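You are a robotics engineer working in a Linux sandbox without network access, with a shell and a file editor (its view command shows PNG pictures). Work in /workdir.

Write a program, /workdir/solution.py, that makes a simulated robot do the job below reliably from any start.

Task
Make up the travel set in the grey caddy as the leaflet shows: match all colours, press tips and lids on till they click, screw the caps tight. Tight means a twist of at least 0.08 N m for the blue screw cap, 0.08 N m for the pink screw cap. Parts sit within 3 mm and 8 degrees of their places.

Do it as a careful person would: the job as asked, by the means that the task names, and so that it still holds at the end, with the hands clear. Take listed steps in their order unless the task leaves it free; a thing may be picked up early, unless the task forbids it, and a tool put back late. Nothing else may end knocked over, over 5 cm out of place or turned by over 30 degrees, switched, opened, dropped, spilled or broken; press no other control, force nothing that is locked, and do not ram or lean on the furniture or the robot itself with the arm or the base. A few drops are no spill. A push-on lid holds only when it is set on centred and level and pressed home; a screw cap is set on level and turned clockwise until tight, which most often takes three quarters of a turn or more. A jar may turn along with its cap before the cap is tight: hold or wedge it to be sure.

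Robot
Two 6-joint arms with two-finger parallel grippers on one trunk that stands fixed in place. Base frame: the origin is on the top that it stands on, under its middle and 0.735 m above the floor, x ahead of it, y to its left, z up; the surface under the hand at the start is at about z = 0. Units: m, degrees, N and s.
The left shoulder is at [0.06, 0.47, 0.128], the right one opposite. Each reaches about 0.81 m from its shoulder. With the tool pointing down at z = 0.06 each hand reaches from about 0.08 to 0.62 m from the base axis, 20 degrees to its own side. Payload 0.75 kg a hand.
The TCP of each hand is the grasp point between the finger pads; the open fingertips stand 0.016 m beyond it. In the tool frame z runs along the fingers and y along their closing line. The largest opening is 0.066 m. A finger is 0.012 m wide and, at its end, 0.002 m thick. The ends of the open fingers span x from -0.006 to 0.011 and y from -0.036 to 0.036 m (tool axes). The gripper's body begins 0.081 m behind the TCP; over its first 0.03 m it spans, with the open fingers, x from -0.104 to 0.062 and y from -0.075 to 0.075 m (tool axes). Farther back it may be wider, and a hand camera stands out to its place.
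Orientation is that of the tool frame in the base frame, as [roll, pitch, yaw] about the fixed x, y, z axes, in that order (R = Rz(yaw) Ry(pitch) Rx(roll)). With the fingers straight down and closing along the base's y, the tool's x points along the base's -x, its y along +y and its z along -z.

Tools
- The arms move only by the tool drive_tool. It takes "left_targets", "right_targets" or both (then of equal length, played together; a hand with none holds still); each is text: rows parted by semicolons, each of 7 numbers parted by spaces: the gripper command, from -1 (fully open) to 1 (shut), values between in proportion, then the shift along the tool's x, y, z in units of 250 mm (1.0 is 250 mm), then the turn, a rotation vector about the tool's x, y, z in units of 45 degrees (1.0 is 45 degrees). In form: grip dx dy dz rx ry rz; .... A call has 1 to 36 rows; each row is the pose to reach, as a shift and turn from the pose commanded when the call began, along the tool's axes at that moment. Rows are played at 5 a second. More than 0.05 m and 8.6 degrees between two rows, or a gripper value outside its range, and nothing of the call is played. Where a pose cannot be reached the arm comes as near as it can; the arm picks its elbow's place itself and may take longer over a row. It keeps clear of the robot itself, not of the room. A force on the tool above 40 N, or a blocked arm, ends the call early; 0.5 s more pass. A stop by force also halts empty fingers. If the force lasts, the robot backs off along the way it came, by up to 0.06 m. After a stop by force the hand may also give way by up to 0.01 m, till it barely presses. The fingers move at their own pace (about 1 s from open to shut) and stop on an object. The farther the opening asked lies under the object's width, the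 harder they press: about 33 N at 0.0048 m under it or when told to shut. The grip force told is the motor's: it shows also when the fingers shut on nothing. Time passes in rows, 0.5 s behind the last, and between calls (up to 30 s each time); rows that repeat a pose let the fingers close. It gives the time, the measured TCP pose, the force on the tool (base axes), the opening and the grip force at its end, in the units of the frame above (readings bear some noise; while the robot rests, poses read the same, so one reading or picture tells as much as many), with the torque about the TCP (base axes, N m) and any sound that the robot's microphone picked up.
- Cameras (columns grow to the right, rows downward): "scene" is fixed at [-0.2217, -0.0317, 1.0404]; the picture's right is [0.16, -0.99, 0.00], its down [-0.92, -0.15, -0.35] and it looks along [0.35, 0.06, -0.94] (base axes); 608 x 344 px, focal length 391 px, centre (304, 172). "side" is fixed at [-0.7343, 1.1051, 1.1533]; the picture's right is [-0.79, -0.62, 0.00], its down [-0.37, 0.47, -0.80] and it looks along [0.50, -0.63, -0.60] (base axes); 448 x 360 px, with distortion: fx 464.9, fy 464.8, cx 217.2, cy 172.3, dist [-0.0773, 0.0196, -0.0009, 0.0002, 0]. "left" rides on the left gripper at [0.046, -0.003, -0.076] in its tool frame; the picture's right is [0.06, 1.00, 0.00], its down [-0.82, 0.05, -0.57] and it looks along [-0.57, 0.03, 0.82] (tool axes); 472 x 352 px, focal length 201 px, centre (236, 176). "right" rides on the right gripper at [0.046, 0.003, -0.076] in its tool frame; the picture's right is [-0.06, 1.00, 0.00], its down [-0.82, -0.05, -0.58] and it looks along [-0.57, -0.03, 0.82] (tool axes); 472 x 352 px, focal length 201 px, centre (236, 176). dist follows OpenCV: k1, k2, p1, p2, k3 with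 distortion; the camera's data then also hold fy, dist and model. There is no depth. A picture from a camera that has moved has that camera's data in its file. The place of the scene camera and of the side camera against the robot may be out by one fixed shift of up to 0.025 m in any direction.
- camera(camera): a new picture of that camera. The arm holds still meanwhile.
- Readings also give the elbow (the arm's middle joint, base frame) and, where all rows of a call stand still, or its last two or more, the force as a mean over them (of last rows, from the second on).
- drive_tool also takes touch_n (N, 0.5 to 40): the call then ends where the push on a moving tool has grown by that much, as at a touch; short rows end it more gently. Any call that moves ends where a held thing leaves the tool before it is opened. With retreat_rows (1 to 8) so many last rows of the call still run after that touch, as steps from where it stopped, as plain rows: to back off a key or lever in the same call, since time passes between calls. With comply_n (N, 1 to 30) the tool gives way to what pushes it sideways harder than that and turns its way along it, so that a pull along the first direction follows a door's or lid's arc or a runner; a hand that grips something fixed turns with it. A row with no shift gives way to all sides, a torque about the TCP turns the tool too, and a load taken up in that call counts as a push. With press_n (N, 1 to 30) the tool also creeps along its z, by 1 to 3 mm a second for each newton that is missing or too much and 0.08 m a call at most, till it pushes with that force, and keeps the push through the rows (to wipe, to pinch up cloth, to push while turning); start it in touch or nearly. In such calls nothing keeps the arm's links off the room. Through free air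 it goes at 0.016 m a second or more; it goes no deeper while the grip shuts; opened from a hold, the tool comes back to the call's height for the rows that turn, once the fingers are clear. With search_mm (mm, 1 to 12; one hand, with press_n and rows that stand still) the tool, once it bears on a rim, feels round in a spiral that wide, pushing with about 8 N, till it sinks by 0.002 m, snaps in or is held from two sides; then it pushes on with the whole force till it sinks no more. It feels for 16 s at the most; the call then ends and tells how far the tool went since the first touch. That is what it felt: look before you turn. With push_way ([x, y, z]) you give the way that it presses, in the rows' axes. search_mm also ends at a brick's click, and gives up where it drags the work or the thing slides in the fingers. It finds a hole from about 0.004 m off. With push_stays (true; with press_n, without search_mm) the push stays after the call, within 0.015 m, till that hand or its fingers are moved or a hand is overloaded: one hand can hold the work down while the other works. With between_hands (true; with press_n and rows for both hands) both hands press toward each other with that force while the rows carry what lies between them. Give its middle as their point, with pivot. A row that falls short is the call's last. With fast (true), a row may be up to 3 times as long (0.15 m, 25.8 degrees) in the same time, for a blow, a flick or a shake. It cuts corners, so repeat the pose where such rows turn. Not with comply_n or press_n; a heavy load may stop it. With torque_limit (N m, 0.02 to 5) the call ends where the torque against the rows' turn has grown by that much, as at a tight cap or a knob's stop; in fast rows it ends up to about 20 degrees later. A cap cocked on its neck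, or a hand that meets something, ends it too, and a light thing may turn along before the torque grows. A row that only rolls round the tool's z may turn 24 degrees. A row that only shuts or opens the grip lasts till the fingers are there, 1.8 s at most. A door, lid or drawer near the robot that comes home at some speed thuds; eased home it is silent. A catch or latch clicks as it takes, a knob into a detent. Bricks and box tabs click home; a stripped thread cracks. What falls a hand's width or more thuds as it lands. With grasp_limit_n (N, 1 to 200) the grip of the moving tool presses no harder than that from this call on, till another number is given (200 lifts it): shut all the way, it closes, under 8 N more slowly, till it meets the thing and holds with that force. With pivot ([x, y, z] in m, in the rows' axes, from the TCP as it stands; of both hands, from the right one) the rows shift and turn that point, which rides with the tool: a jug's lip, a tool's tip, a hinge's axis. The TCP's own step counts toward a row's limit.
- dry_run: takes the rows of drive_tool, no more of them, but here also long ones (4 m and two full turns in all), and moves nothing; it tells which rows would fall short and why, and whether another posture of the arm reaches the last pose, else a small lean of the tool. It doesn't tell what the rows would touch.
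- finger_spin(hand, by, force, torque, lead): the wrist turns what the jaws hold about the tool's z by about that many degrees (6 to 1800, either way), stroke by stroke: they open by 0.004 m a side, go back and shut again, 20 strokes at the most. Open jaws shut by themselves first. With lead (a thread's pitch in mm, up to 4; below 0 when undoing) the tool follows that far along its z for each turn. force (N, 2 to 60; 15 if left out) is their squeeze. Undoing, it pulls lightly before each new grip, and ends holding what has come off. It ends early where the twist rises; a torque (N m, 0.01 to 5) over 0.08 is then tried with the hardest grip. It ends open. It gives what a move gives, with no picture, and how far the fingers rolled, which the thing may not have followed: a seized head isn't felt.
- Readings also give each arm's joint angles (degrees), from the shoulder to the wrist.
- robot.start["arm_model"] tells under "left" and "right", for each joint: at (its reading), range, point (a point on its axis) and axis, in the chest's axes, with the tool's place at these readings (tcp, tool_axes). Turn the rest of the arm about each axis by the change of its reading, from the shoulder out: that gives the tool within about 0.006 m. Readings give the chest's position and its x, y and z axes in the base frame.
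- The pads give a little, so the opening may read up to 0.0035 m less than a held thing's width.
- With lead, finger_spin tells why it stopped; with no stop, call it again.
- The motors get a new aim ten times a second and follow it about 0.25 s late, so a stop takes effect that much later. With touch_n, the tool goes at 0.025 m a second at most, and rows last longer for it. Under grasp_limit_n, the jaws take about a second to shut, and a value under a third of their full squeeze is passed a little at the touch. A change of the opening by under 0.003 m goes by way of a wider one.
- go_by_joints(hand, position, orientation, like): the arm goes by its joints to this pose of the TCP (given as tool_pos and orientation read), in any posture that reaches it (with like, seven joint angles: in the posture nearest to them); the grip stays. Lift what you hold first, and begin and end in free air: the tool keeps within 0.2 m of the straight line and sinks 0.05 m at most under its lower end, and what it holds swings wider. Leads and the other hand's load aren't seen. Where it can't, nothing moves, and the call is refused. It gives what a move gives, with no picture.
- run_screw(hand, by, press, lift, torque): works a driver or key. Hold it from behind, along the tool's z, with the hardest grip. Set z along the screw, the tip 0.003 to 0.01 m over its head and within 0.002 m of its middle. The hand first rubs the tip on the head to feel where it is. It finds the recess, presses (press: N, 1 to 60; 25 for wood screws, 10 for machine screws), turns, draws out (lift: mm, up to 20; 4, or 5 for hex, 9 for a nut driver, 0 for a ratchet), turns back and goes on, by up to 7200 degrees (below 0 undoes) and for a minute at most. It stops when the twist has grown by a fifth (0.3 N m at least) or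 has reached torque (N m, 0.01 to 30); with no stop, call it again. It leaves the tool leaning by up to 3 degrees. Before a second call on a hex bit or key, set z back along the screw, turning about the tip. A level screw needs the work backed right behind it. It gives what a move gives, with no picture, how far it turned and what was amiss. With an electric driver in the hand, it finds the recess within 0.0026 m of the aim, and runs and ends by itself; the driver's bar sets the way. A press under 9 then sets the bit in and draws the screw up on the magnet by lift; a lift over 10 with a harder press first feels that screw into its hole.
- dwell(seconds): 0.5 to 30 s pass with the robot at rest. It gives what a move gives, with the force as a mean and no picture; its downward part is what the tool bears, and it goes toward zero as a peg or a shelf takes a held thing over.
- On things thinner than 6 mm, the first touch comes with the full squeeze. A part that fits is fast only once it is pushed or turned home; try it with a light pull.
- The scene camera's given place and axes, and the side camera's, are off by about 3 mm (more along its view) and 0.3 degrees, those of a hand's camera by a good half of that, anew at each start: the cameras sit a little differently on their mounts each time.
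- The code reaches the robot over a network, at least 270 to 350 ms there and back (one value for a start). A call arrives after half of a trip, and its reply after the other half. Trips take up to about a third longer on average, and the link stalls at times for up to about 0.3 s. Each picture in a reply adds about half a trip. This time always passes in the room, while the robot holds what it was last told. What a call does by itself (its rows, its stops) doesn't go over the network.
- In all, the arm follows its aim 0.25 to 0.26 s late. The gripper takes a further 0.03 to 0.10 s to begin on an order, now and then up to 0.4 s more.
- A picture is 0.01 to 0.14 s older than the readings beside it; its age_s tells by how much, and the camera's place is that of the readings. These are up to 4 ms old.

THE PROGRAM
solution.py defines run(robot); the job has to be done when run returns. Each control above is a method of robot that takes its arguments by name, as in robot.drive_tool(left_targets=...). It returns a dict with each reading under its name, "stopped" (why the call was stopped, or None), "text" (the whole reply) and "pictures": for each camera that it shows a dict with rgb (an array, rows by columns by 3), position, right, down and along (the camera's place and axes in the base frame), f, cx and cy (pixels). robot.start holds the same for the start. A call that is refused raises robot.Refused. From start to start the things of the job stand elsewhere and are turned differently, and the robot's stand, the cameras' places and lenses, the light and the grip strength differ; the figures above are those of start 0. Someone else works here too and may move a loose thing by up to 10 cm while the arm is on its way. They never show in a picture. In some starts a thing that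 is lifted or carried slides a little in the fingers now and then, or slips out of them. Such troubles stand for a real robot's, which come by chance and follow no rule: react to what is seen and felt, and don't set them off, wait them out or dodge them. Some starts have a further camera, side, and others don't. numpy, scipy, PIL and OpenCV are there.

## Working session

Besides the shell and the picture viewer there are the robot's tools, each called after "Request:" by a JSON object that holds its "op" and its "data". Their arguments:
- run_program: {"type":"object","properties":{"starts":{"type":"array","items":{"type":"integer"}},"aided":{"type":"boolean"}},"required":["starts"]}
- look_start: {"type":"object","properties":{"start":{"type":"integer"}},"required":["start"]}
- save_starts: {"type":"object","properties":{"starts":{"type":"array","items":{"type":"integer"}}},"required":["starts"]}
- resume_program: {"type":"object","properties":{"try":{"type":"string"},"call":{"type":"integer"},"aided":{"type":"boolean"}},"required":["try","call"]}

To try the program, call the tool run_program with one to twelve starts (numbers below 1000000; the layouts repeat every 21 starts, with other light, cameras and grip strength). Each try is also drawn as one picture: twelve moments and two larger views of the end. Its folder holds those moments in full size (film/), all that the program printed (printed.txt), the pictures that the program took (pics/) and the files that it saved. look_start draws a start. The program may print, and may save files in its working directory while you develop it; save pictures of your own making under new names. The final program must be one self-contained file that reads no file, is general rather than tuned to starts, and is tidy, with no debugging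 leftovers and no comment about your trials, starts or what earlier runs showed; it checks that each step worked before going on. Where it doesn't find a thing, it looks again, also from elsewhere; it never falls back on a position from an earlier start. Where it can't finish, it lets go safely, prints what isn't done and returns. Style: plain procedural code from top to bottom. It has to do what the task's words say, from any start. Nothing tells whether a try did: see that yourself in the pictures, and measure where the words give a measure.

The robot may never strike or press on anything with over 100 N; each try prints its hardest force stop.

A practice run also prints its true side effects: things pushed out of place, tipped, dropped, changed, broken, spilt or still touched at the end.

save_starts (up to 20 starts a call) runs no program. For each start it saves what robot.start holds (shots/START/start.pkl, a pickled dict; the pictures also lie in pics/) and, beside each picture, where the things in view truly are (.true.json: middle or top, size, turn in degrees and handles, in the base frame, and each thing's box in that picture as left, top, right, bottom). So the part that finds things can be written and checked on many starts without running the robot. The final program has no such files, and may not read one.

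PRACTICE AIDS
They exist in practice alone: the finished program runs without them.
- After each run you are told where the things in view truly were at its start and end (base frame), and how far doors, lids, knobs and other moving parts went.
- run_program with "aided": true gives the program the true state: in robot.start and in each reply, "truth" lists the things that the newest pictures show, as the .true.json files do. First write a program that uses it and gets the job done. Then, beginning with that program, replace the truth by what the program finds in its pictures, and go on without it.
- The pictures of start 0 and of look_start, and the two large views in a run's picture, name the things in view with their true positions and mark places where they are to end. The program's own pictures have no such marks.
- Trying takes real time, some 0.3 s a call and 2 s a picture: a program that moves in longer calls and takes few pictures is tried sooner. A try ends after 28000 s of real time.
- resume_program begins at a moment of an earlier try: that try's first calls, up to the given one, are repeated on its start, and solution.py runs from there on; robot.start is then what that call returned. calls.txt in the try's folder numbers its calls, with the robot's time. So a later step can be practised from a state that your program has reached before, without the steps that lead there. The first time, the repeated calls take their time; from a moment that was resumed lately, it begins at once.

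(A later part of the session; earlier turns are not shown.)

```bash
cd /workdir; cat src/1_geom.py src/2_shapes.py src/3_move.py
```

```text
"""Makes up the lens travel set in its caddy.

Poses are 4 x 4 matrices in the base frame, in metres; the tables of shapes are in millimetres.
"""
from itertools import product

import cv2
import numpy as np
from scipy.ndimage import binary_fill_holes
from scipy.optimize import least_squares
from scipy.spatial.transform import Rotation

MM = 0.001
DEG = np.pi / 180
X, Y, Z = 0, 1, 2
UP = np.array([0, 0, 1.0])


# ---------------------------------------------------------------- poses

def pose(rotation=np.eye(3), position=(0, 0, 0)):
    rotation, position = np.asarray(rotation, float), np.asarray(position, float)
    result = np.zeros(np.broadcast_shapes(rotation.shape[:-2], position.shape[:-1]) + (4, 4))
    result[..., :3, :3] = rotation
    result[..., :3, 3] = position
    result[..., 3, 3] = 1
    return result


def shift(x=0, y=0, z=0):
    return pose(position=np.stack(np.broadcast_arrays(x, y, z), -1))


def turn(axis, angle):
    result = pose(position=np.zeros(np.shape(angle) + (3,)))
    i, j = (axis + 1) % 3, (axis + 2) % 3
    result[..., i, i] = result[..., j, j] = np.cos(angle)
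    result[..., j, i] = np.sin(angle)
    result[..., i, j] = -np.sin(angle)
    return result


def inverse(frame):
    back = np.swapaxes(frame[..., :3, :3], -1, -2)
    return pose(back, -(back @ frame[..., :3, 3:])[..., 0])


def rotated(frame, vectors):
    return np.asarray(vectors, float) @ np.swapaxes(frame[..., :3, :3], -1, -2)


def mapped(frame, points):
    origin = frame[..., :3, 3]
    return rotated(frame, points) + (origin if np.ndim(points) == 1 else origin[..., None, :])


def nudged(frame, step):
    """The frame shifted by step[:3] and turned about its origin by step[3:], in the outer axes."""
    step = np.asarray(step, float)
    spin = Rotation.from_rotvec(step[..., 3:].reshape(-1, 3)).as_matrix().reshape(step.shape[:-1] + (3, 3))
    return pose(spin @ frame[..., :3, :3], frame[..., :3, 3] + step[..., :3])


def offset(frame, base):
    """The step that nudges base into frame."""
    spin = Rotation.from_matrix(frame[:3, :3] @ base[:3, :3].T).as_rotvec()
    return np.r_[frame[:3, 3] - base[:3, 3], spin]


def length(vectors):
    return np.linalg.norm(vectors, axis=-1)


def unit(vectors):
    return vectors / (length(vectors)[..., None] + 1e-12)


def lean(frame):
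    return np.arccos(np.clip(frame[..., 2, 2], -1, 1))


def heading(frame):
    return np.arctan2(frame[..., 1, 0] - frame[..., 0, 1], frame[..., 0, 0] + frame[..., 1, 1])


def raised(frame, height):
    return shift(z=height) @ frame


def upright(frame):
    return pose(position=frame[:3, 3]) @ turn(Z, heading(frame))


def pointing_down(x, y, z, yaw, pitch=0, roll=0):
    return shift(x, y, z) @ turn(Z, yaw * DEG) @ turn(Y, pitch * DEG) @ turn(X, roll * DEG) @ turn(Y, np.pi)


# ---------------------------------------------------------------- arms

HANDS = ('left', 'right')
SIDE = {'left': 1.0, 'right': -1.0}
SHOULDER = {hand: np.array([0.06, 0.47 * SIDE[hand], 0.128]) for hand in HANDS}
ELBOW, FOREARM, HAND_LENGTH = (0.05955, 0.3), 0.3, 0.1998
JOINT_RANGE = np.array([[-100, -95, 14, -120, 10, -171], [170, 66, 172, 120, 123, 171]]) * DEG
TOOL_SKEW = -0.0008


def links(hand, q):
    """Frames of the upper arm, forearm, forearm end, wrist and tool."""
    q, sense = np.asarray(q, float), -SIDE[hand]
    upper = shift(*SHOULDER[hand]) @ turn(Z, sense * q[..., 0]) @ turn(Y, q[..., 1])
    fore = upper @ shift(ELBOW[0], 0, ELBOW[1]) @ turn(Y, q[..., 2])
    end = fore @ shift(z=FOREARM) @ turn(Z, sense * q[..., 3])
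    wrist = end @ turn(Y, q[..., 4])
    tool = wrist @ turn(Z, sense * (q[..., 5] - TOOL_SKEW)) @ shift(z=HAND_LENGTH) @ turn(Y, TOOL_SKEW)
    return upper, fore, end, wrist, tool


def forward(hand, q):
    return links(hand, q)[4]


def backward(hand, tool):
    """Joint angles for a tool pose; NaN where it is out of reach."""
    sense = -SIDE[hand]
    wrist = tool @ turn(Y, -TOOL_SKEW) @ shift(z=-HAND_LENGTH)
    at = wrist[..., :3, 3] - SHOULDER[hand]
    bearing, radius = np.arctan2(at[..., 1], at[..., 0]), length(at[..., :2])
    upper, crook = np.hypot(*ELBOW), np.arctan2(*ELBOW)
    cosine = (length(at) ** 2 - upper ** 2 - FOREARM ** 2) / (2 * upper * FOREARM)
    bend = np.arccos(np.where(abs(cosine) <= 1, cosine, np.nan))
    q1 = np.arctan2(radius, at[..., 2]) - np.arctan2(FOREARM * np.sin(bend), upper + FOREARM * cosine) - crook
    rest = inverse(turn(Z, bearing) @ turn(Y, q1 + bend + crook)) @ wrist
    return np.stack([sense * bearing, q1, bend + crook, sense * np.arctan2(rest[..., 1, 2], rest[..., 0, 2]),
                     lean(rest), sense * np.arctan2(rest[..., 2, 1], -rest[..., 2, 0]) + TOOL_SKEW], -1)


def within_range(q, spare=0.0):
    return np.all((q >= JOINT_RANGE[0] + spare) & (q <= JOINT_RANGE[1] - spare), -1)


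def joint_axes(hand, q):
    """Axis of each joint and a point on it."""
    upper, fore, end, wrist, _ = links(hand, q)
    sense = -SIDE[hand]
    axes = [np.broadcast_to([0, 0, sense], upper.shape[:-2] + (3,)), upper[..., :3, 1], fore[..., :3, 1],
            sense * fore[..., :3, 2], wrist[..., :3, 1], sense * wrist[..., :3, 2]]
    return np.stack(axes, -2), np.stack([f[..., :3, 3] for f in (upper, upper, fore, end, end, end)], -2)


def jacobian(hand, q, point):
    axes, origins = joint_axes(hand, q)
    return np.vstack([np.cross(axes, point - origins).T, axes.T])


def weight_torques(hand, q):
    upper, fore, _, wrist, tool = links(hand, q)
    axes, origins = joint_axes(hand, q)
    torques = np.zeros(np.shape(q))
    for mass, frame, centre, last in ((0.8, upper, (0.04, 0, 0.204), 1), (0.74, fore, (0, 0, 0.18), 2),
                                      (0.12, wrist, (0, 0, 0.045), 4), (0.68, tool, (-0.02, 0, -0.1), 5)):
        moments = np.cross(mapped(frame, centre)[..., None, :] - origins, [0, 0, -9.81 * mass])
        torques += (moments * axes).sum(-1) * (np.arange(6) <= last)
    return torques


# ---------------------------------------------------------------- shapes

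# How an edge shows: the mix of red, green and blue that is higher on its inner side (none: any step in brightness).
EDGE_MIX = {'blue': (-1, 0, 1), 'pink': (0.8, -1.2, 0.4), 'green': (-0.7, 1.2, -0.5), 'yellow': (0.5, 0.6, -1.1),
            'wood': (1, 0, -1), 'white': (0.3, 0.3, 0.4), 'dark': (-0.35, -0.35, -0.35), 'glass': (-0.35, -0.35, -0.35),
            'any': (0, 0, 0)}


def piece(profile, colour=None, core=(0, 0), at=(0, 0), marks=None, solid=True):
    """A body swept round a rounded rectangle, whose straight sides have the half lengths core.

    The profile lists (corner radius, height[, share of the core]), outward along the bottom, up, and inward over
    the top. Its outline shows in colour; marks tells how the rims at some points of the profile show.
    """
    profile = np.array([(*point, 1)[:3] for point in profile], float)
    marks = marks or {}
    blocks = [(*at, *np.multiply(core, max(a[2], b[2]) if a[2] == b[2] else (a[2] + b[2]) / 2), a[0], b[0], a[1], b[1])
              for a, b in zip(profile, profile[1:]) if solid and b[1] > a[1]]
    if not colour and not marks:
        return {'blocks': np.reshape(blocks, (-1, 8)) * MM}
    spacing = max(3.0, max(core) / 9)
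    rings, ring_marks = [], []
    for k, (a, b) in enumerate(zip(profile, profile[1:])):
        span = np.hypot(b[0] - a[0] + (b[2] - a[2]) * max(core), b[1] - a[1])
        cuts = int(np.ceil(span / spacing)) if colour else 1
        rings += [a + (b - a) * i / cuts for i in range(cuts)]
        ring_marks += [marks.get(k, '')] + [''] * (cuts - 1)
    rings = np.array(rings + [profile[-1]])
    arc = 4 if max(core) else 8 if profile[:, 0].max() > 4.5 else 4
    anchors, rays = [], []
    for quarter, signs in enumerate(((1, 1), (-1, 1), (-1, -1), (1, -1))):
        corner, following = np.multiply(core, signs), np.multiply(core, (-signs[1], signs[0]))
        cuts = int(np.ceil(length(following - corner) / spacing))
        anchors += [corner] * arc + [corner + (following - corner) * i / cuts for i in range(cuts)]
        rays += [(quarter + i / arc) * np.pi / 2 for i in range(arc)] + [(quarter + 1) * np.pi / 2] * cuts
    rays = np.stack([np.cos(rays), np.sin(rays), np.zeros(len(rays))], -1)
    grid = np.c_[anchors, np.zeros(len(rays))] * rings[:, 2, None, None] + rays * rings[:, 0, None, None] * (1 + 0.2 / arc ** 2)
    grid = (grid + np.c_[np.tile(at, (len(rings), 1)), rings[:, 1]][:, None]) * MM
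    ahead = np.roll(grid, -1, 1)
    areas = np.cross(ahead[1:] - grid[:-1], grid[1:] - ahead[:-1]) / 2
    normals = unit(areas)
    count, outlined = len(rays), bool(colour)
    rim_mix = np.repeat(np.array([EDGE_MIX[mark or colour or 'any'] for mark in ring_marks[1:]], float)[:, None], count, 1)
    rim_convex = (normals[:-1] * unit(grid[2:] - grid[1:-1])).sum(-1) < -0.02
    rim_rule = np.where(np.array(ring_marks[1:])[:, None] != '', 2, rim_convex * outlined)
    before = np.roll(normals, 1, 1)
    side_rule = ((before * unit((ahead - grid)[1:] + (ahead - grid)[:-1])).sum(-1) < -0.02) * outlined
    rims = [(grid + ahead)[1:-1] / 2, (ahead - grid)[1:-1], normals[:-1], normals[1:],
            np.broadcast_to(rays, rim_mix.shape), rim_mix, rim_rule[..., None]]
    sides = [(grid[1:] + grid[:-1]) / 2, grid[1:] - grid[:-1], normals, before, normals,
             np.broadcast_to(EDGE_MIX[colour or 'any'], normals.shape), side_rule[..., None]]
    edges = np.vstack([np.concatenate(columns, -1).reshape(-1, 19) for columns in (rims, sides)])
    edges = edges[(edges[:, 18] > 0) & (length(edges[:, 3:6]) > 1e-5)]
    skin = np.concatenate([(grid[1:] + grid[:-1] + ahead[1:] + ahead[:-1]) / 4, areas], -1).reshape(-1, 6)
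    return {'blocks': np.reshape(blocks, (-1, 8)) * MM, 'edges': edges, 'colour': colour, 'points': grid.reshape(-1, 3),
            'skin': skin[length(skin[:, 3:]) > 1e-9]}


def slab(width, depth, bottom, top, radius=0.5, at=(0, 0), **looks):
    return piece([(0, bottom, 0), (radius, bottom), (radius, top), (0, top, 0)],
                 core=(width / 2 - radius, depth / 2 - radius), at=at, **looks)


def post(radius, bottom, top, at=(0, 0), **looks):
    return slab(2 * radius, 2 * radius, bottom, top, radius, at, **looks)


def patch(width, depth, radius, height, at, mark):
    """A painted patch, or the mouth of a pocket, on a level face."""
    return piece([(radius + 0.4, height), (radius, height), (radius - 0.4, height)],
                 core=(width / 2 - radius, depth / 2 - radius), at=at, marks={1: mark}, solid=False)


def shape(*pieces):
    """Blocks (what is solid), edges (what a fit follows), skin (what shows in its colour) and hull (outermost points) of a thing."""
    blocks = np.vstack([p['blocks'] for p in pieces])
    reach = blocks[:, 2:4] + blocks[:, 4:6].max(1, keepdims=True)
    low = np.r_[(blocks[:, :2] - reach).min(0), blocks[:, 6].min()]
    high = np.r_[(blocks[:, :2] + reach).max(0), blocks[:, 7].max()]
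    result = {'blocks': blocks, 'centre': (low + high) / 2, 'half': (high - low) / 2,
              'edges': np.vstack([p.get('edges', np.zeros((0, 19))) for p in pieces])}
    for coloured in (p for p in pieces if p.get('colour')):
        total = np.cumsum(length(coloured['skin'][:, 3:]))
        picks = coloured['skin'][np.searchsorted(total, np.sort(np.arange(1, 241) * 0.6180339 % 1) * total[-1])]
        points = np.vstack([p['points'] for p in pieces if 'points' in p])
        extremes = (points @ np.random.default_rng(0).normal(0, 1, (3, 200))).argmax(0)
        result.update(colour=coloured['colour'], skin=np.c_[picks[:, :3], unit(picks[:, 3:]) * total[-1] / len(picks)],
                      hull=np.vstack([points[np.unique(extremes)], picks[::5, :3]]))
    return result


CADDY_TOP, BOARD_TOP = 28, 8
POCKETS = {'blue bottle': (-56, 24), 'pink bottle': (-2, 24), 'case': (-29, -26), 'mirror': (52, 26),
           'applicator': (52, -24)}
DOTS = {'blue': (-56, 45, 4), 'pink': (-2, 45, 4), 'white': (-71, -26, 3.5), 'green': (13, -26, 3.5)}
WELLS = {'green lid': (18, 0), 'white lid': (-18, 0)}
RING = [(11.9, 8), (11.8, 8), (11.8, 17), (10, 17), (10, 8), (9.9, 8)]

SHAPES = {
    'table': shape(slab(3000, 3000, -100, 0)),
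    'wall': shape(slab(3000, 200, 0, 1500)),
    'mast foot': shape(post(52, 0, 36), post(43, 36, 75), post(30, 75, 112)),
    'mast': shape(post(26, 0, 490), post(95, 520, 690, (75, 0))),
    'left base': shape(slab(228, 216, 0, 84, 97, (-3, 0)), post(53, 84, 165), slab(220, 190, 0, 84, 70, (-90, 0))),
    'leaflet': shape(slab(422, 299, -160, 0, at=(0, 151.5), marks={2: 'any'}),
                     slab(112, 69, -0.1, 0, 5, at=(102, 49.5), colour='dark')),
    'caddy': shape(slab(170, 104, 0, CADDY_TOP, 8, marks={2: 'any'}),
                   patch(26.7, 26.7, 2, CADDY_TOP, POCKETS['blue bottle'], 'dark'),
                   patch(26.7, 26.7, 2, CADDY_TOP, POCKETS['pink bottle'], 'dark'),
                   patch(71, 33, 2, CADDY_TOP, POCKETS['case'], 'dark'),
                   patch(48.8, 4.7, 1, CADDY_TOP, POCKETS['mirror'], 'dark'),
                   patch(13, 13, 6.5, CADDY_TOP, POCKETS['applicator'], 'dark'),
                   *[patch(2 * r, 2 * r, r, CADDY_TOP, (x, y), colour) for colour, (x, y, r) in DOTS.items()]),
    'left board': shape(slab(190, 200, 0, BOARD_TOP, colour='wood'), post(9, 8, 20, (0, 65)),
                        post(9, 8, 14, (0, 0)), post(9, 8, 14, (0, -65))),
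    'right board': shape(slab(170, 200, 0, BOARD_TOP, colour='wood'), slab(52, 16, 8, 22, at=(0, 66)),
                         slab(10, 25, 8, 13, at=(8, -64)), slab(10, 25, 8, 13, at=(-36, -64))),
    'case': shape(slab(70, 32, 0, 8, 6, marks={2: 'white'}), piece(RING, 'green', at=WELLS['green lid'], marks={1: 'green', 4: 'pink'}),
                  piece(RING, at=WELLS['white lid'], marks={2: 'white', 3: 'dark'})),
    'green lid': shape(post(14.5, 0, 11.5, colour='green')),
    'white lid': shape(post(14.5, 0, 11.5, colour='white', marks={1: 'white', 2: 'white'})),
    'mirror': shape(slab(48, 4, 0, 58, colour='glass')),
    'applicator': shape(piece([(0, 0), (5.95, 0), (5.95, 43.2), (2.8, 50), (2.8, 55), (5.6, 60), (0, 60)], 'yellow')),
}
SHAPES['right base'] = SHAPES['left base']
for _colour in ('blue', 'pink'):
    SHAPES[_colour + ' bottle'] = shape(
        piece([(0, 0, 0), (3.9, 0), (4.9, 1), (4.9, 46.3), (7.8, 54, 0), (7.8, 66, 0), (4.6, 66, 0), (4.6, 62, 0)], _colour,
              core=(8, 8), marks={6: 'dark'}))
    SHAPES[_colour + ' tip'] = shape(
        piece([(0, 0), (3.6, 0), (4.3, 1), (4.3, 7), (7.4, 7), (7.4, 9.5), (5.2, 9.5), (4.6, 17.5), (1.6, 24), (0, 24)], _colour))
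    SHAPES[_colour + ' cap'] = shape(piece([(8.1, 3), (8.1, 0), (11.4, 0), (11.4, 30.7), (0, 30.7)], _colour, marks={1: 'dark'}))

FURNITURE = {
    'table': pose(), 'wall': shift(0, -0.695, 0), 'mast foot': pose(), 'mast': shift(0, 0, 0.105) @ turn(Y, -19 * DEG),
    'left base': shift(*SHOULDER['left'][:2], 0), 'right base': shift(*SHOULDER['right'][:2], 0),
}
LEAFLET_PANEL = shift(0, -0.0965, 0) @ turn(X, 62 * DEG)
< truncated lines 305-356 >
...0, 40), (0, 0, -200, 42)]) * MM
UPPER_BALLS = np.array([(0, 0, z, 32) for z in (80, 130, 180, 230)] + [(x, y, 298, 42) for x in (10, 60) for y in (-24, 24)]) * MM
FORE_BALLS = np.array([(0, 0, z, 42) for z in (50, 100, 150, 200, 250)]) * MM


# ---------------------------------------------------------------- moving

OPEN, SHUT = 0.066, 0.0005
# The fingers and what they hold cross the table above this height, clear of any part.
SAFE_HEIGHT = 0.105
STIFFNESS = np.array([43, 250, 230, 10, 55, 10.0])
FRICTION_BAND = np.array([0.27, 0.56, 0.35, 0.07, 0.07, 0.33]) * DEG
FLEX = np.array([0, -0.01, -0.06, -0.17, -0.17, 0]) * DEG

# Per hand: q (joints as read), aim (joints as commanded), width, error and flex (true joints less those read),
# base (the arm's shift on its stand), mount (the camera on the tool), part (what it holds) and hold (that part's pose in the tool frame).
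arms = {}
session = {}


class Trouble(Exception):
    """A step cannot go on as planned."""


def true_joints(hand, q):
    return q + arms[hand]['error'] + arms[hand]['flex'] * weight_torques(hand, q)


def tool_pose(hand, q=None):
    return arms[hand]['base'] @ forward(hand, true_joints(hand, arms[hand]['q'] if q is None else q))


def joints_for(hand, tool):
    """The readings at which the tool truly has this pose."""
    q = backward(hand, inverse(arms[hand]['base']) @ tool) - arms[hand]['error']
    return q - arms[hand]['flex'] * weight_torques(hand, q)


def read_pose(reply, hand):
    return pose(Rotation.from_euler('xyz', reply[hand + '_orientation'], degrees=True).as_matrix(), reply[hand + '_tool_pos'])


def listen(reply):
    """The tip or lid at work is fast when it is heard to snap, and has come out again when it is heard to pop."""
    heard = ''.join(line for line in reply['text'].splitlines() if line.startswith('heard'))
    name = session['work'].replace('cap', 'tip')
    if 'snap' in heard and kind(name) in SNAPPING:
        session['fast'].add(name)
    if 'pop' in heard and name in session['fast']:
        session['fast'].remove(name)
        status[name] = 'lost' if status[name] == 'done' else status[name]
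    return reply


def note(reply):
    for hand in HANDS:
        arm = arms[hand]
        q = backward(hand, read_pose(reply, hand))
        coarse = np.delete(reply[hand + '_joint angles'], 2) * DEG
        arm['q'] = q if (abs(q - coarse) < 2 * DEG).all() else coarse
        arm['width'], arm['push'] = reply[hand + '_grip_width'], reply[hand + '_ft_force'][Z]
        arm['twist'] = -read_pose(reply, hand)[:3, Z] @ reply[hand + '_torque']
        arm['sure'] &= not reply['stopped']
        if arm['part']:
            place[arm['part']] = tool_pose(hand) @ arm['hold']
    return listen(reply)


def resting_aim(hand, q, way):
    """The command that brings the soft joints to rest at q when they come along the given way."""
    sag = (np.array([0, -0.7, 0.55, 0, 0, 0]) + [0, 0.235, 0, 0, 0, 0] * weight_torques(hand, q)) * DEG
    return q - sag + arms[hand]['bias'] + FRICTION_BAND * np.clip(way / (0.03 * DEG), -1, 1)


def renew_aim(hand):
    """Rows count from the commanded pose; where that is not surely known, it is set anew."""
    arm = arms[hand]
    arm['bias'] = np.zeros(6)
    arm['aim'] = resting_aim(hand, arm['q'], 0)
    tool = forward(hand, arm['aim'])
    try:
        note(session['robot'].go_by_joints(hand=hand, position=tool[:3, 3].tolist(), like=np.insert(arm['q'] / DEG, 2, 0).tolist(),
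                                           orientation=Rotation.from_matrix(tool[:3, :3]).as_euler('xyz', degrees=True).tolist()))
        arm['sure'] = True
    except session['robot'].Refused:
        pass


def as_rows(hand, start, aims, openings):
    steps = inverse(forward(hand, start)) @ forward(hand, aims)
    grips = np.clip(1 - 2 * np.broadcast_to(openings, len(aims)) / OPEN, -1, 1)
    rows = np.c_[grips, steps[:, :3, 3] / 0.25, Rotation.from_matrix(steps[:, :3, :3]).as_rotvec(degrees=True) / 45]
    return ';'.join(' '.join('%.6f' % value for value in row) for row in rows)


def holding(hand):
    return arms[hand]['width'] > 0.4 * arms[hand]['grip']


def play(hand, aims, opening=None, fast=False, **options):
    """Drives the hand through these commands, one a row where the steps allow it."""
    arm = arms[hand]
    if opening is not None:
        arm['opening'] = opening
    if not within_range(np.array(aims), -2 * DEG).all() or abs(np.diff([arm['aim'], *aims], axis=0)).max() > 60 * DEG:
        raise Trouble('the %s arm cannot reach there' % hand)
    stride, swing = (0.13, 24 * DEG) if fast else (0.04, 8.2 * DEG)
    rows = []
    for last, aim in zip([arm['aim'], *aims], aims):
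        step = offset(forward(hand, aim), forward(hand, last))
        rows += list(np.linspace(last, aim, 2 + int(max(length(step[:3]) / stride, length(step[3:]) / swing)))[1:])
    for first in range(0, len(rows), 36):
        batch = np.array(rows[first:first + 36])
        try:
            reply = note(session['robot'].drive_tool(**{hand + '_targets': as_rows(hand, arm['aim'], batch, arm['opening'])}, fast=fast, **options))
        except session['robot'].Refused as refusal:
            raise Trouble('the %s arm refused a move: %s' % (hand, refusal))
        arm['aim'] = batch[-1]
        if reply['stopped'] or 'out of reach' in reply['text']:
            arm.update(aim=resting_aim(hand, arm['q'], 0), sure=False)
            raise Trouble('the %s arm was stopped: %s' % (hand, reply['stopped'] or 'out of reach'))
        if arm['part'] and not holding(hand):
            raise Trouble('the %s has slipped out' % arm['part'])


def stay(hand, opening=None):
    play(hand, [arms[hand]['aim']], opening)


def rows_along(hand, corners, stride, swing):
    """Commands along straight joint moves, with the tool's steps under stride and swing, easing into each corner."""
    aims = []
    for a, b in zip(corners, corners[1:]):
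        share = np.linspace(0, 1, 41)
        tools = forward(hand, a + (b - a) * share[:, None])
        turns = Rotation.from_matrix(np.swapaxes(tools[:-1, :3, :3], 1, 2) @ tools[1:, :3, :3]).magnitude()
        effort = np.maximum(length(np.diff(tools[:, :3, 3], axis=0)) / stride, turns / swing)
        effort = np.r_[0, np.cumsum(np.maximum(effort, abs(b - a).max() / 40 / (1.5 * swing)) + 1e-9)]
        count = int(np.ceil(effort[-1] + 0.2))
        marks = np.r_[np.arange(1, count + 1) / count * max(effort[-1] - 0.2, 0.8 * effort[-1]), effort[-1]]
        aims += list(a + (b - a) * np.interp(marks, effort, share)[:, None])
    return aims


def body_balls(hand, q, opening):
    """Centres and radii of balls that fill the arm at these joint angles; the fingers' come first."""
    upper, fore, _, _, tool = links(hand, q)
    finger = FINGER_BALLS + [0, opening / 2, 0, 0]
    groups = ((tool, np.vstack([finger, finger * [1, -1, 1, 1], HAND_BALLS])), (fore, FORE_BALLS), (upper, UPPER_BALLS))
    return (np.concatenate([mapped(frame, balls[:, :3]) for frame, balls in groups], -2),
            np.concatenate([balls[:, 3] for _, balls in groups]))


def other_hand(hand):
    return HANDS[1 - HANDS.index(hand)]


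def clearance(hand, q, opening, things, load=None, limit=0.03):
    """Least gap, up to the limit, that the arm and its load (name, pose in the tool) leave to the things at each row of q."""
    q = np.atleast_2d(q)
    centres, radii = body_balls(hand, true_joints(hand, q), opening)
    centres, small = centres + arms[hand]['base'][:3, 3], radii < 0.02
    others = {name: frame for name, frame in things.items() if name != hand + ' base'}
    gaps = [distance(centres[:, group], others, limit + radii[group].max()) - radii[group] for group in (small, ~small)]
    if load:
        gaps.append(distance(mapped(tool_pose(hand, q) @ load[1], SHAPES[load[0]]['hull']), others, limit))
    return np.minimum(np.hstack(gaps).min(1), limit)


def self_clearance(hand, q, opening, other_q, limit=0.03):
    """The same for the arm's own base and upper arm and for the other arm, which the robot shuns by its own readings."""
    centres, radii = body_balls(hand, np.atleast_2d(q), opening)
    far_centres, far_radii = body_balls(other_hand(hand), other_q, OPEN)
    own, on_hand = hand + ' base', 2 * len(FINGER_BALLS) + len(HAND_BALLS)
    big, far_big, bulk = radii > 0.007, far_radii > 0.007, slice(on_hand - len(HAND_BALLS), on_hand - 2)
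    gaps = [distance(centres[:, :on_hand], {own: place[own]}, limit + 0.045) - radii[:on_hand] + 0.003,
            (length(centres[:, big, None] - far_centres[far_big]) - far_radii[far_big]).min(-1) - radii[big] - 0.02,
            (length(centres[:, bulk, None] - centres[:, None, -len(UPPER_BALLS):]) - UPPER_BALLS[:, 3]).min(-1) - radii[bulk]]
    return np.minimum(np.hstack(gaps).min(1), limit)


def load_of(hand):
    return (arms[hand]['part'], arms[hand]['hold']) if arms[hand]['part'] else None


def plan_path(hand, start, goal, opening):
    """Corners of a free way in joint space, or None."""
    load, things, other_q = load_of(hand), all_but(arms[hand]['part']), arms[other_hand(hand)]['q']
    ends = np.array([start, goal])
    end_points = tool_pose(hand, ends)[:, :3, 3]

    def gaps(q):
        return np.array([clearance(hand, q, opening, things, load), self_clearance(hand, q, opening, other_q),
                         clearance(hand, q, opening, {'table': shift(z=SAFE_HEIGHT - 0.03)}, load)])

    end_gaps = gaps(ends)
    if end_gaps[:2, 1].min() < 0:
        return None

    def free(a, b, margin):
        if not within_range(b):
            return False
        count = int(np.ceil((abs(b - a) * [0.5, 0.55, 0.45, 0.25, 0.25, 0.12]).sum() / 0.015)) + 1
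        q = np.linspace(a, b, count + 1)
        away = length(tool_pose(hand, q)[:, None, :3, 3] - end_points)
        return (gaps(q) >= np.minimum(margin, (end_gaps[:, None] - 0.003 + 0.12 * away).min(-1))).all()

    def lifted(q, rise, back=0.0):
        tool = tool_pose(hand, q)
        inward = unit(SHOULDER[hand] - tool[:3, 3]) * [1, 1, 0]
        return joints_for(hand, shift(*(inward * back + [0, 0, rise])) @ tool)

    if free(start, goal, 0.025):
        return [start, goal]
    middle = (start + goal) / 2
    routes = [[lifted(middle, rise, back)] for rise, back in ((0.01, 0.06), (0.05, 0), (0.02, 0.12), (0.1, 0.03), (0.08, 0.1))]
    for height, back in ((0.13, 0), (0.17, 0.02), (0.22, 0.05)):
        first, last = ([lifted(q, height - point[Z], back)] * (point[Z] < height).item() for q, point in zip(ends, end_points))
        routes += [first + last, first + [lifted(middle, height - tool_pose(hand, middle)[Z, 3], 0.1)] + last]
    for margin in (0.02, 0.01):
        for vias in routes:
            corners = [start] + vias + [goal]
            if vias and all(free(a, b, margin) for a, b in zip(corners, corners[1:])):
                return corners
    # No simple way is free: ways are grown from both ends toward random poses till two of them meet.
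    rng, grown = np.random.default_rng(0), [[[start]], [[goal]]]
    for count in range(240):
        via = (start, goal, start + (goal - start) * rng.uniform(0, 1, 6))[min(count % 6, 2)]
        via = via + rng.normal(0, count * DEG / 10, 6) * [1, 1, 1, 0, 1, 1]
        via = lifted(via, rng.uniform(0.13, 0.17 + count / 2000) - tool_pose(hand, via)[Z, 3], rng.uniform(-0.08, 0.12))
        reached = [next((way + [via] for way in sorted(ways, key=lambda way: length(way[-1] - via) + 0.3 * len(way))[:3]
                         if free(way[-1], via, 0.01)), None) for ways in grown]
        if all(reached):
            return reached[0] + reached[1][-2::-1]
        for ways, way in zip(grown, reached):
            ways += [way] * bool(way)
    return None


def travel(hand, goal, opening=None):
    """Goes to these joint readings by a free way."""
    arm = arms[hand]
    if not arm['sure']:
        renew_aim(hand)
    width = arm['width'] if opening is None else max(opening, arm['width'])
    corners = plan_path(hand, arm['q'], goal, width) if within_range(goal) else None
    if corners is None:
        raise Trouble('there is no free way for the %s arm' % hand)
    arm['bias'] = np.zeros(6)
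    aims = [arm['aim']] + [resting_aim(hand, b, b - a) for a, b in zip(corners, corners[1:])]
    play(hand, rows_along(hand, aims, *((0.045, 15 * DEG) if arm['part'] else (0.075, 19 * DEG))) + aims[-1:], opening, fast=True)
    arm['sure'] &= bool((abs(arm['q'] - goal) < 2.5 * DEG).all())


def follow(hand, q, opening=None, free=True):
    """Takes the joints through these readings; in free air it learns from where they come to rest."""
    arm = arms[hand]
    start = arm['q']
    ways = np.diff(np.vstack([start, q]), axis=0) * len(q)
    aims = list(resting_aim(hand, q, ways))
    arm['target'] = q[-1]
    play(hand, aims + aims[-1:], opening)
    if free:
        moved = (abs(ways[-1]) > 0.03 * DEG) & (abs(q[-1] - arm['q']) < 1.5 * DEG)
        arm['bias'] = arm['bias'] + 0.55 * moved * (q[-1] - arm['q'])


def glide(hand, goal, speed=0.06, opening=None, free=True):
    """Moves the tool straight to the goal."""
    start = tool_pose(hand)
    step = offset(goal, start)
    count = int(np.ceil(max(length(step[:3]) / (0.2 * speed), length(step[3:]) / (5 * DEG), 1)))
    q = joints_for(hand, nudged(start, step * np.linspace(0, 1, count + 1)[:, None]))
    follow(hand, arms[hand]['q'] + q[1:] - q[0], opening, free)


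def touching(hand):
    return arms[hand]['push'] > 4.5


def trim(hand, goal, point, tolerance, tries=4):
    """Brings a point that rides with the tool (in the tool frame) close to its place at the goal."""
    for _ in range(tries):
        tool = tool_pose(hand)
        miss = mapped(goal, point) - mapped(tool, point)
        dbg('    trim', miss / MM, offset(goal, tool)[3:] / DEG)
        if length(miss * [1, 1, 0.7]) < tolerance and length(offset(goal, tool)[3:]) < 1.3 * DEG or touching(hand):
            break
        glide(hand, goal, 0.04)


def give(hand, frame, force):
    """How far the soft joints let the frame, which rides with the tool, yield to a force."""
    slopes = jacobian(hand, arms[hand]['q'], frame[:3, 3])
    return slopes @ (slopes[:3].T @ force / STIFFNESS)


def bear(hand, frame, force, rows):
    """Takes the held part toward this pose, and so far beyond that it pushes there with the force."""
    arm = arms[hand]
    q = joints_for(hand, frame @ inverse(arm['hold']))
    q = q + jacobian(hand, arm['q'], frame[:3, 3])[:3].T @ force / STIFFNESS
    aims = resting_aim(hand, np.linspace(arm['target'], q, rows + 1)[[*range(1, rows + 1), rows]], 3 * (q - arm['target']) / rows)
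    arm['target'] = q
    play(hand, aims)


def home(hand):
    return joints_for(hand, pointing_down(0.27, 0.40 * SIDE[hand], 0.2, -20 * SIDE[hand]))


def parked(hand):
    return length(tool_pose(hand)[:3, 3] - tool_pose(hand, home(hand))[:3, 3]) < 0.05


def park(hand):
    if not parked(hand):
        travel(hand, home(hand))
```

```bash
cd /workdir; sed -n 140,194p src/2_shapes.py; cat src/4_see.py
```

```text
LEAFLET_PANEL = shift(0, -0.0965, 0) @ turn(X, 62 * DEG)

# Where things stand now.
place = {}


def depth_outside(name, frame, points):
    """Signed distance of the points from a thing's blocks."""
    blocks = SHAPES[name]['blocks']
    local = mapped(inverse(frame), points)[..., None, :]
    dx, dy = (abs(local[..., k] - blocks[:, k]) - blocks[:, 2 + k] for k in (X, Y))
    up = np.clip((local[..., Z] - blocks[:, 6]) / (blocks[:, 7] - blocks[:, 6]), 0, 1)
    side = np.hypot(np.maximum(dx, 0), np.maximum(dy, 0)) + np.minimum(np.maximum(dx, dy), 0)
    side -= blocks[:, 4] + (blocks[:, 5] - blocks[:, 4]) * up
    dz = np.maximum(blocks[:, 6] - local[..., Z], local[..., Z] - blocks[:, 7])
    return (np.hypot(np.maximum(side, 0), np.maximum(dz, 0)) + np.minimum(np.maximum(side, dz), 0)).min(-1)


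def distance(points, things, limit):
    """Distance of the points from the nearest of the things, up to the limit."""
    flat = points.reshape(-1, 3)
    result = np.full(len(flat), limit)
    low, high = flat.min(0, initial=9), flat.max(0, initial=-9)
    for name, frame in things.items():
        middle = mapped(frame, SHAPES[name]['centre'])
        half = abs(frame[:3, :3]) @ SHAPES[name]['half'] + limit
        if (middle - half > high).any() or (middle + half < low).any():
            continue
        near = np.flatnonzero(abs(flat[:, Z] - middle[Z]) < half[Z])
        near = near[(abs(flat[near, Y] - middle[Y]) < half[Y]) & (abs(flat[near, X] - middle[X]) < half[X])]
        result[near] = np.minimum(result[near], depth_outside(name, frame, flat[near]))
    return result.reshape(points.shape[:-1])


def all_but(*names):
    return {name: frame for name, frame in place.items() if name not in names}


def finger_balls():
    """Balls (x, y beyond the pad, z, radius) that fill one finger."""
    balls = [(x, 20, -70, 14) for x in (-9, 9)]
    for back in (1, 4, 8, 13, 20, 28, 38, 50, 61):
        inner, outer = 0.09 * back, np.interp(back, (0, 10, 31, 50, 66), (2, 6.5, 15, 19, 21))
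        radius = (outer - inner) / 2
        balls += [(x, inner + radius, 16 - back, radius)
                  for x in np.linspace(-2.5 - 0.36 * back + radius, 7.5 + 0.38 * back - radius, 4)]
    return np.array(balls) * MM


FINGER_BALLS = finger_balls()
HAND_BALLS = np.array([(x, y, -92, 16) for x in (-9, 9) for y in (-63, -42, -21, 0, 21, 42, 63)]
                      + [(x, y, z, 23) for x, z in ((-86, -116), (-66, -126)) for y in (-9, 9)]
                      + [(48, 0, -78, 16), (-42, 0, -130, 18), (-6, 0, -120, 36), (0, 0, -160, 40), (0, 0, -200, 42)]) * MM
UPPER_BALLS = np.array([(0, 0, z, 32) for z in (80, 130, 180, 230)] + [(x, y, 298, 42) for x in (10, 60) for y in (-24, 24)]) * MM
FORE_BALLS = np.array([(0, 0, z, 42) for z in (50, 100, 150, 200, 250)]) * MM


# ---------------------------------------------------------------- seeing

# A finger's outline as its hand's camera sees it: x, y beyond the pad, z.
FINGER_OUTLINE = np.array([(-1.2, 0, 15.5), (7.2, 0, 15.5), (7.2, 2, 15.5), (25.5, 19, -36), (32, 90, -49), (-13, 90, -62),
                           (-13, 8, -64), (-24, 7.5, -56), (-25, 6.7, -51)]) * MM
# Hue (degrees), its tolerance, and the least and greatest saturation of each colour.
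TINTS = {'blue': (213, 22, 0.3, 1.2), 'pink': (329, 38, 0.17, 1.2), 'green': (143, 34, 0.2, 1.2),
         'yellow': (51, 13, 0.5, 1.2), 'wood': (36, 16, 0.18, 0.62)}
RAY_STEPS = np.r_[1:10, np.geomspace(10.5, 260, 24)] * MM


def camera_pose(picture):
    u, _, v = np.linalg.svd(np.array([picture['right'], picture['down'], picture['along']], float).T)
    return pose(u @ v, picture['position'])


def camera_of(view):
    return tool_pose(view['hand'], view['q']) @ arms[view['hand']]['mount']


def pixels(view, local):
    return local[..., :2] / np.maximum(local[..., 2:], 1e-3) * view['focal'] + view['middle']


def sample(image, at, outside=0, method=cv2.INTER_LINEAR):
    """The image's values at these pixels."""
    flat = np.clip(at, -99, 9999).reshape(-1, 2).astype(np.float32)
    padded = np.vstack([flat, np.zeros((-len(flat) % 512 + 512, 2), np.float32)]).reshape(-1, 512, 2)
    values = cv2.remap(image, padded, None, method, borderValue=(outside,) * 4)
    return values.reshape(-1, *image.shape[2:])[:len(flat)].reshape(at.shape[:-1] + image.shape[2:])


def prepare(view):
    """Works out all that follows from the picture and the present calibration."""
    arm = arms[view['hand']]
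    view['camera'] = camera_of(view)
    view['tool'] = tool_pose(view['hand'], view['q'])
    view['rgb'] = np.minimum(view['raw'] * arm['balance'], 255).astype(np.float32)
    fingers = np.zeros(view['rgb'].shape[:2], np.uint8)
    for side in (1, -1):
        outline = (FINGER_OUTLINE + [0, view['width'] / 2, 0]) * [1, side, 1]
        cv2.fillPoly(fingers, [np.round(pixels(view, mapped(inverse(arm['mount']), outline))).astype(np.int32)], 1)
    rim = cv2.dilate(fingers, np.ones((19, 19), np.uint8)) * (view['raw'].max(2) < 70)
    view['fingers'] = cv2.dilate(np.maximum(cv2.erode(fingers, np.ones((3, 3), np.uint8)), rim), np.ones((3, 3), np.uint8))
    view['tones'] = {}
    return view


def joints_in_picture(view):
    """The joint readings at the moment of the picture; the arm may have crept since its last reply."""
    arm = arms[view['hand']]
    if 'camera shift' not in arm:
        return view['q']
    return backward(view['hand'], inverse(arm['camera shift']) @ view['given'] @ inverse(arm['given mount']))


def look(hand):
    picture = listen(session['robot'].camera(camera=hand))['pictures'][hand]
    arm = arms[hand]
    view = {'hand': hand, 'q': arm['q'], 'given': camera_pose(picture), 'width': arm['width'], 'raw': picture['rgb'],
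            'focal': picture['f'], 'middle': np.array([picture['cx'], picture['cy']]) - 0.5}
    view['q'] = arm['q'] = joints_in_picture(view)
    if arm['part']:
        place[arm['part']] = tool_pose(hand) @ arm['hold']
    return prepare(view)


def learn_mount(hand, views):
    """A picture gives its camera's place as tool pose, mount and one fixed shift; this finds the last two."""
    views = [view for view in views if view['hand'] == hand]
    tools, cameras = forward(hand, np.array([view['q'] for view in views])), np.array([view['given'] for view in views])
    matrix = np.vstack([np.c_[tool[:3, :3], np.eye(3)] for tool in tools] + [np.c_[np.zeros((3, 3)), 0.1 * np.eye(3)]])
    values = np.linalg.lstsq(matrix, np.r_[(cameras - tools)[:, :3, 3].ravel(), 0, 0, 0], rcond=None)[0]
    mount = pose(Rotation.from_matrix((inverse(tools) @ cameras)[:, :3, :3]).mean().as_matrix(), values[:3])
    arms[hand].update({'mount': mount, 'given mount': mount, 'camera shift': shift(*values[3:])})
    for view in views:
        view['q'] = joints_in_picture(view)


def tone(view, colour):
    """For each pixel: up to 1 where it has this colour, down to -1 where it has not."""
    if colour not in view['tones']:
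        smooth = cv2.GaussianBlur(view['rgb'], (0, 0), 0.6)
        hue, saturation, value = cv2.split(cv2.cvtColor(smooth, cv2.COLOR_RGB2HSV))
        if colour in TINTS:
            middle, spread, least, most = TINTS[colour]
            terms = [(spread - abs((hue - middle + 180) % 360 - 180)) / 5, (saturation - least) / 0.06,
                     (most - saturation) / 0.06, (value - 35) / 15]
        else:
            grey = (view['fingers'] == 0) & (saturation < 0.15) & (value > 80)
            grey = (grey & (value > 0.75 * np.median(np.r_[value[grey], 190]))).astype(np.float32)
            warm = np.log(value + 10) + 1.5 * (smooth[..., 0] - smooth[..., 2]) / (value + 10) * (colour == 'white')
            small = [cv2.GaussianBlur(image[::4, ::4], (0, 0), 8) for image in (grey * warm + 0.0053, grey + 0.001)]
            lighter = warm - cv2.resize(small[0] / small[1], value.shape[::-1])
            terms = {'white': [np.maximum((lighter - 0.1) / 0.15, np.minimum((value - 245) / 10, 0.1)), (0.17 - saturation) / 0.04],
                     'dark': [(-0.45 - lighter) / 0.12, (0.45 - saturation) / 0.1]}.get(colour)
        if colour == 'glass':
            # The mirror may show any tone, but has a sharp outline all round.
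            sharp = (cv2.morphologyEx(warm, cv2.MORPH_GRADIENT, np.ones((3, 3))) > 0.11) & (view['fingers'] == 0)
            inside = binary_fill_holes(cv2.dilate(sharp.astype(np.uint8), np.ones((3, 3)))) & (tone(view, 'wood') < 0)
            terms = [1.3 * cv2.dilate(cv2.erode(inside.astype(np.uint8), np.ones((15, 15))), np.ones((11, 11))) - 0.3]
        view['tones'][colour] = np.clip(np.min(terms, 0), -1, 1).astype(np.float32)
    return view['tones'][colour]


def behind_fingers(view, points, at):
    between = abs(mapped(inverse(view['tool']), points)[..., Y]) < view['width'] / 2 + 0.002
    covered = sample(view['fingers'], at, 2, cv2.INTER_NEAREST)
    return (covered == 2) | ((covered == 1) & ~between)


def hidden(view, points, things):
    """Whether one of the things stands between each point and the camera."""
    sight = view['camera'][:3, 3] - points
    steps = np.minimum(RAY_STEPS, length(sight)[:, None])
    return (distance(points[:, None] + unit(sight)[:, None] * steps[..., None], things, 0.0) < -0.4 * MM).any(1)


def edges_in_view(name, frame, view, things):
    """The edges of a thing that should show: points on it, pixels, outward normals, colour mixes and weights."""
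    edges = SHAPES[name]['edges']
    sight = mapped(inverse(frame), view['camera'][:3, 3]) - edges[:, :3]
    first, second = ((edges[:, k:k + 3] * sight).sum(1) > 0 for k in (6, 9))
    edges = edges[np.where(edges[:, 18] == 2, first | second, first != second)]
    if name == 'white lid':
        # Only a face that looks up is whiter than its surroundings.
        edges[:, 15:18] *= (edges[:, 8:9] + edges[:, 11:12]) * frame[Z, Z] > 0.5
    outward = np.where(edges[:, 18:] == 2, edges[:, 12:15], unit(edges[:, 6:9] + edges[:, 9:12]))
    seen = inverse(view['camera']) @ frame
    at, ahead, out = (pixels(view, mapped(seen, edges[:, :3] + step)) for step in (0, edges[:, 3:6], outward * 1e-4))
    normals = unit((ahead - at)[:, ::-1] * [1, -1])
    normals *= np.where((normals * (out - at)).sum(1) < 0, -1, 1)[:, None]
    points = mapped(frame, edges[:, :3])
    keep = mapped(seen, edges[:, :3])[:, Z] > 0.02
    for step in (-2.5, 2.5):
        keep &= ~behind_fingers(view, points, at + step * normals)
    keep[keep] = ~hidden(view, points[keep], {**things, name: frame})
    return edges[keep, :3], at[keep], normals[keep], edges[keep, 15:18], np.minimum(length(ahead - at)[keep] / 2, 1.5)


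def find_edges(view, at, normals, mixes, reach):
    """How far along its normal each edge truly lies, and how distinct it is there."""
    steps = np.arange(-reach - 1.5, reach + 1.6, 0.5)
    line = at[:, None] + steps[:, None] * normals[:, None]
    along = normals[:, None, ::-1] * [0.7, -0.7]
    colours = sum(sample(view['rgb'], line + k * along, 0, cv2.INTER_CUBIC) for k in (-1, 0, 1)) / 3
    drops = (2 * (colours[:, 1:-3] - colours[:, 3:-1]) + colours[:, :-4] - colours[:, 4:]) / 4
    slope = np.where(mixes.any(1)[:, None], (drops * mixes[:, None]).sum(2), abs(drops.mean(2)))
    before, peak, after = slope[:, :-2], slope[:, 1:-1], slope[:, 2:]
    steps = steps[3:-3]
    merit = np.sqrt(np.clip(peak - 3, 0, 40)) * np.exp(-(steps / reach) ** 2) * (peak >= before) * (peak >= after)
    best = np.arange(len(at)), merit.argmax(1)
    fine = 0.25 * (before[best] - after[best]) / np.minimum(before[best] - 2 * peak[best] + after[best], -1e-6)
    return steps[best[1]] + np.clip(fine, -0.5, 0.5), np.clip(peak[best] / 14, 0, 1) * (merit[best] > 0)


def ring_tones(view, face, radii, things):
    """Log brightness along rings on a round face that looks along its z (a row for each), and how well the view shows them."""
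    sight = mapped(inverse(face), view['camera'][:3, 3])
    ring = rotated(turn(Z, np.arange(0, 360, 15) * DEG), [MM, 0, 0])
    points = mapped(face, np.vstack([ring * radius + 0.5 * MM * UP for radius in radii]))
    at = pixels(view, mapped(inverse(view['camera']), points))
    shown = (~behind_fingers(view, points, at) & ~hidden(view, points, things)).reshape(len(radii), -1).all(0)
    tones = np.log(sample(view['rgb'], at).max(1) + 10).reshape(len(radii), -1)
    if shown.mean() < 0.6:
        return tones, 0
    return tones[:, shown], max(unit(sight)[Z] - 0.35, 0) * (0.1 / length(sight)) ** 2


def edge_on(name, frame, view):
    """Whether the thing is the mirror and the camera stands in its plane, so that nothing within that plane can be judged."""
    return name == 'mirror' and abs(mapped(inverse(frame), view['camera'][:3, 3])[Y]) < 0.03


def fit(name, expected, views, spread, pivot=None, start=None, reaches=(5, 3, 2, 1.5), things=None, riders=()):
    """Fits a thing, together with these riders, to the edges in the views.

    It may move from the expected pose by about spread: mm along and degrees about the axes of pivot. Gives the
    pose, the share of its edges that were found, their number, and what they tell about the move.
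    """
    pivot = pose(position=expected[:3, 3]) if pivot is None else pivot
    things = all_but(name) if things is None else things
    stiffness = np.diag(1 / (np.array(spread) * [MM, MM, MM, DEG, DEG, DEG]) ** 2)
    home_pose = inverse(pivot) @ expected
    move = pose() if start is None else inverse(pivot) @ start @ inverse(home_pose)
    members = {name: home_pose, **{rider: home_pose @ inverse(place[name]) @ place[rider] for rider in riders}}
    for reach in reaches:
        found = []
        for view in views:
            for member, frame in members.items():
                points, at, normals, mixes, sizes = edges_in_view(member, pivot @ move @ frame, view, things)
                along, strength = find_edges(view, at, normals, mixes, reach)
                found.append((view, mapped(frame, points), at + along[:, None] * normals, normals, sizes, strength))
        for _ in range(3):
            information, pull, matched, total = np.zeros((6, 6)), np.zeros(6), 0.0, 1e-6
            for view, points, at, normals, sizes, strength in found:
                seen = inverse(view['camera']) @ pivot
                levers = rotated(move, points)
                local = mapped(seen, levers + move[:3, 3])
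                misses = ((pixels(view, local) - at) * normals).sum(1)
                slopes = np.c_[normals, -(normals * local[:, :2]).sum(1) / local[:, 2]] * view['focal'] / local[:, 2:]
                slopes = slopes @ seen[:3, :3]
                rows = np.c_[slopes, np.cross(levers, slopes)]
                if edge_on(name, expected, view):
                    across = np.outer(home_pose[:3, Y], home_pose[:3, Y])
                    rows = np.c_[rows[:, :3] @ across, rows[:, 3:] - rows[:, 3:] @ across]
                weights = sizes * strength / (1 + (misses / (0.3 * reach)) ** 2) / 0.5 ** 2
                information += rows.T @ (rows * weights[:, None])
                pull += rows.T @ (weights * misses)
                matched += (sizes * (strength > 0.3) * (abs(misses) < 0.8)).sum()
                total += sizes.sum()
            move = nudged(move, -np.linalg.solve(information + stiffness, pull + stiffness @ offset(move, pose())))
    return {'pose': pivot @ move @ home_pose, 'share': matched / total, 'count': matched, 'total': total, 'information': information,
            'move': offset(move, pose()) / [MM, MM, MM, DEG, DEG, DEG]}
```

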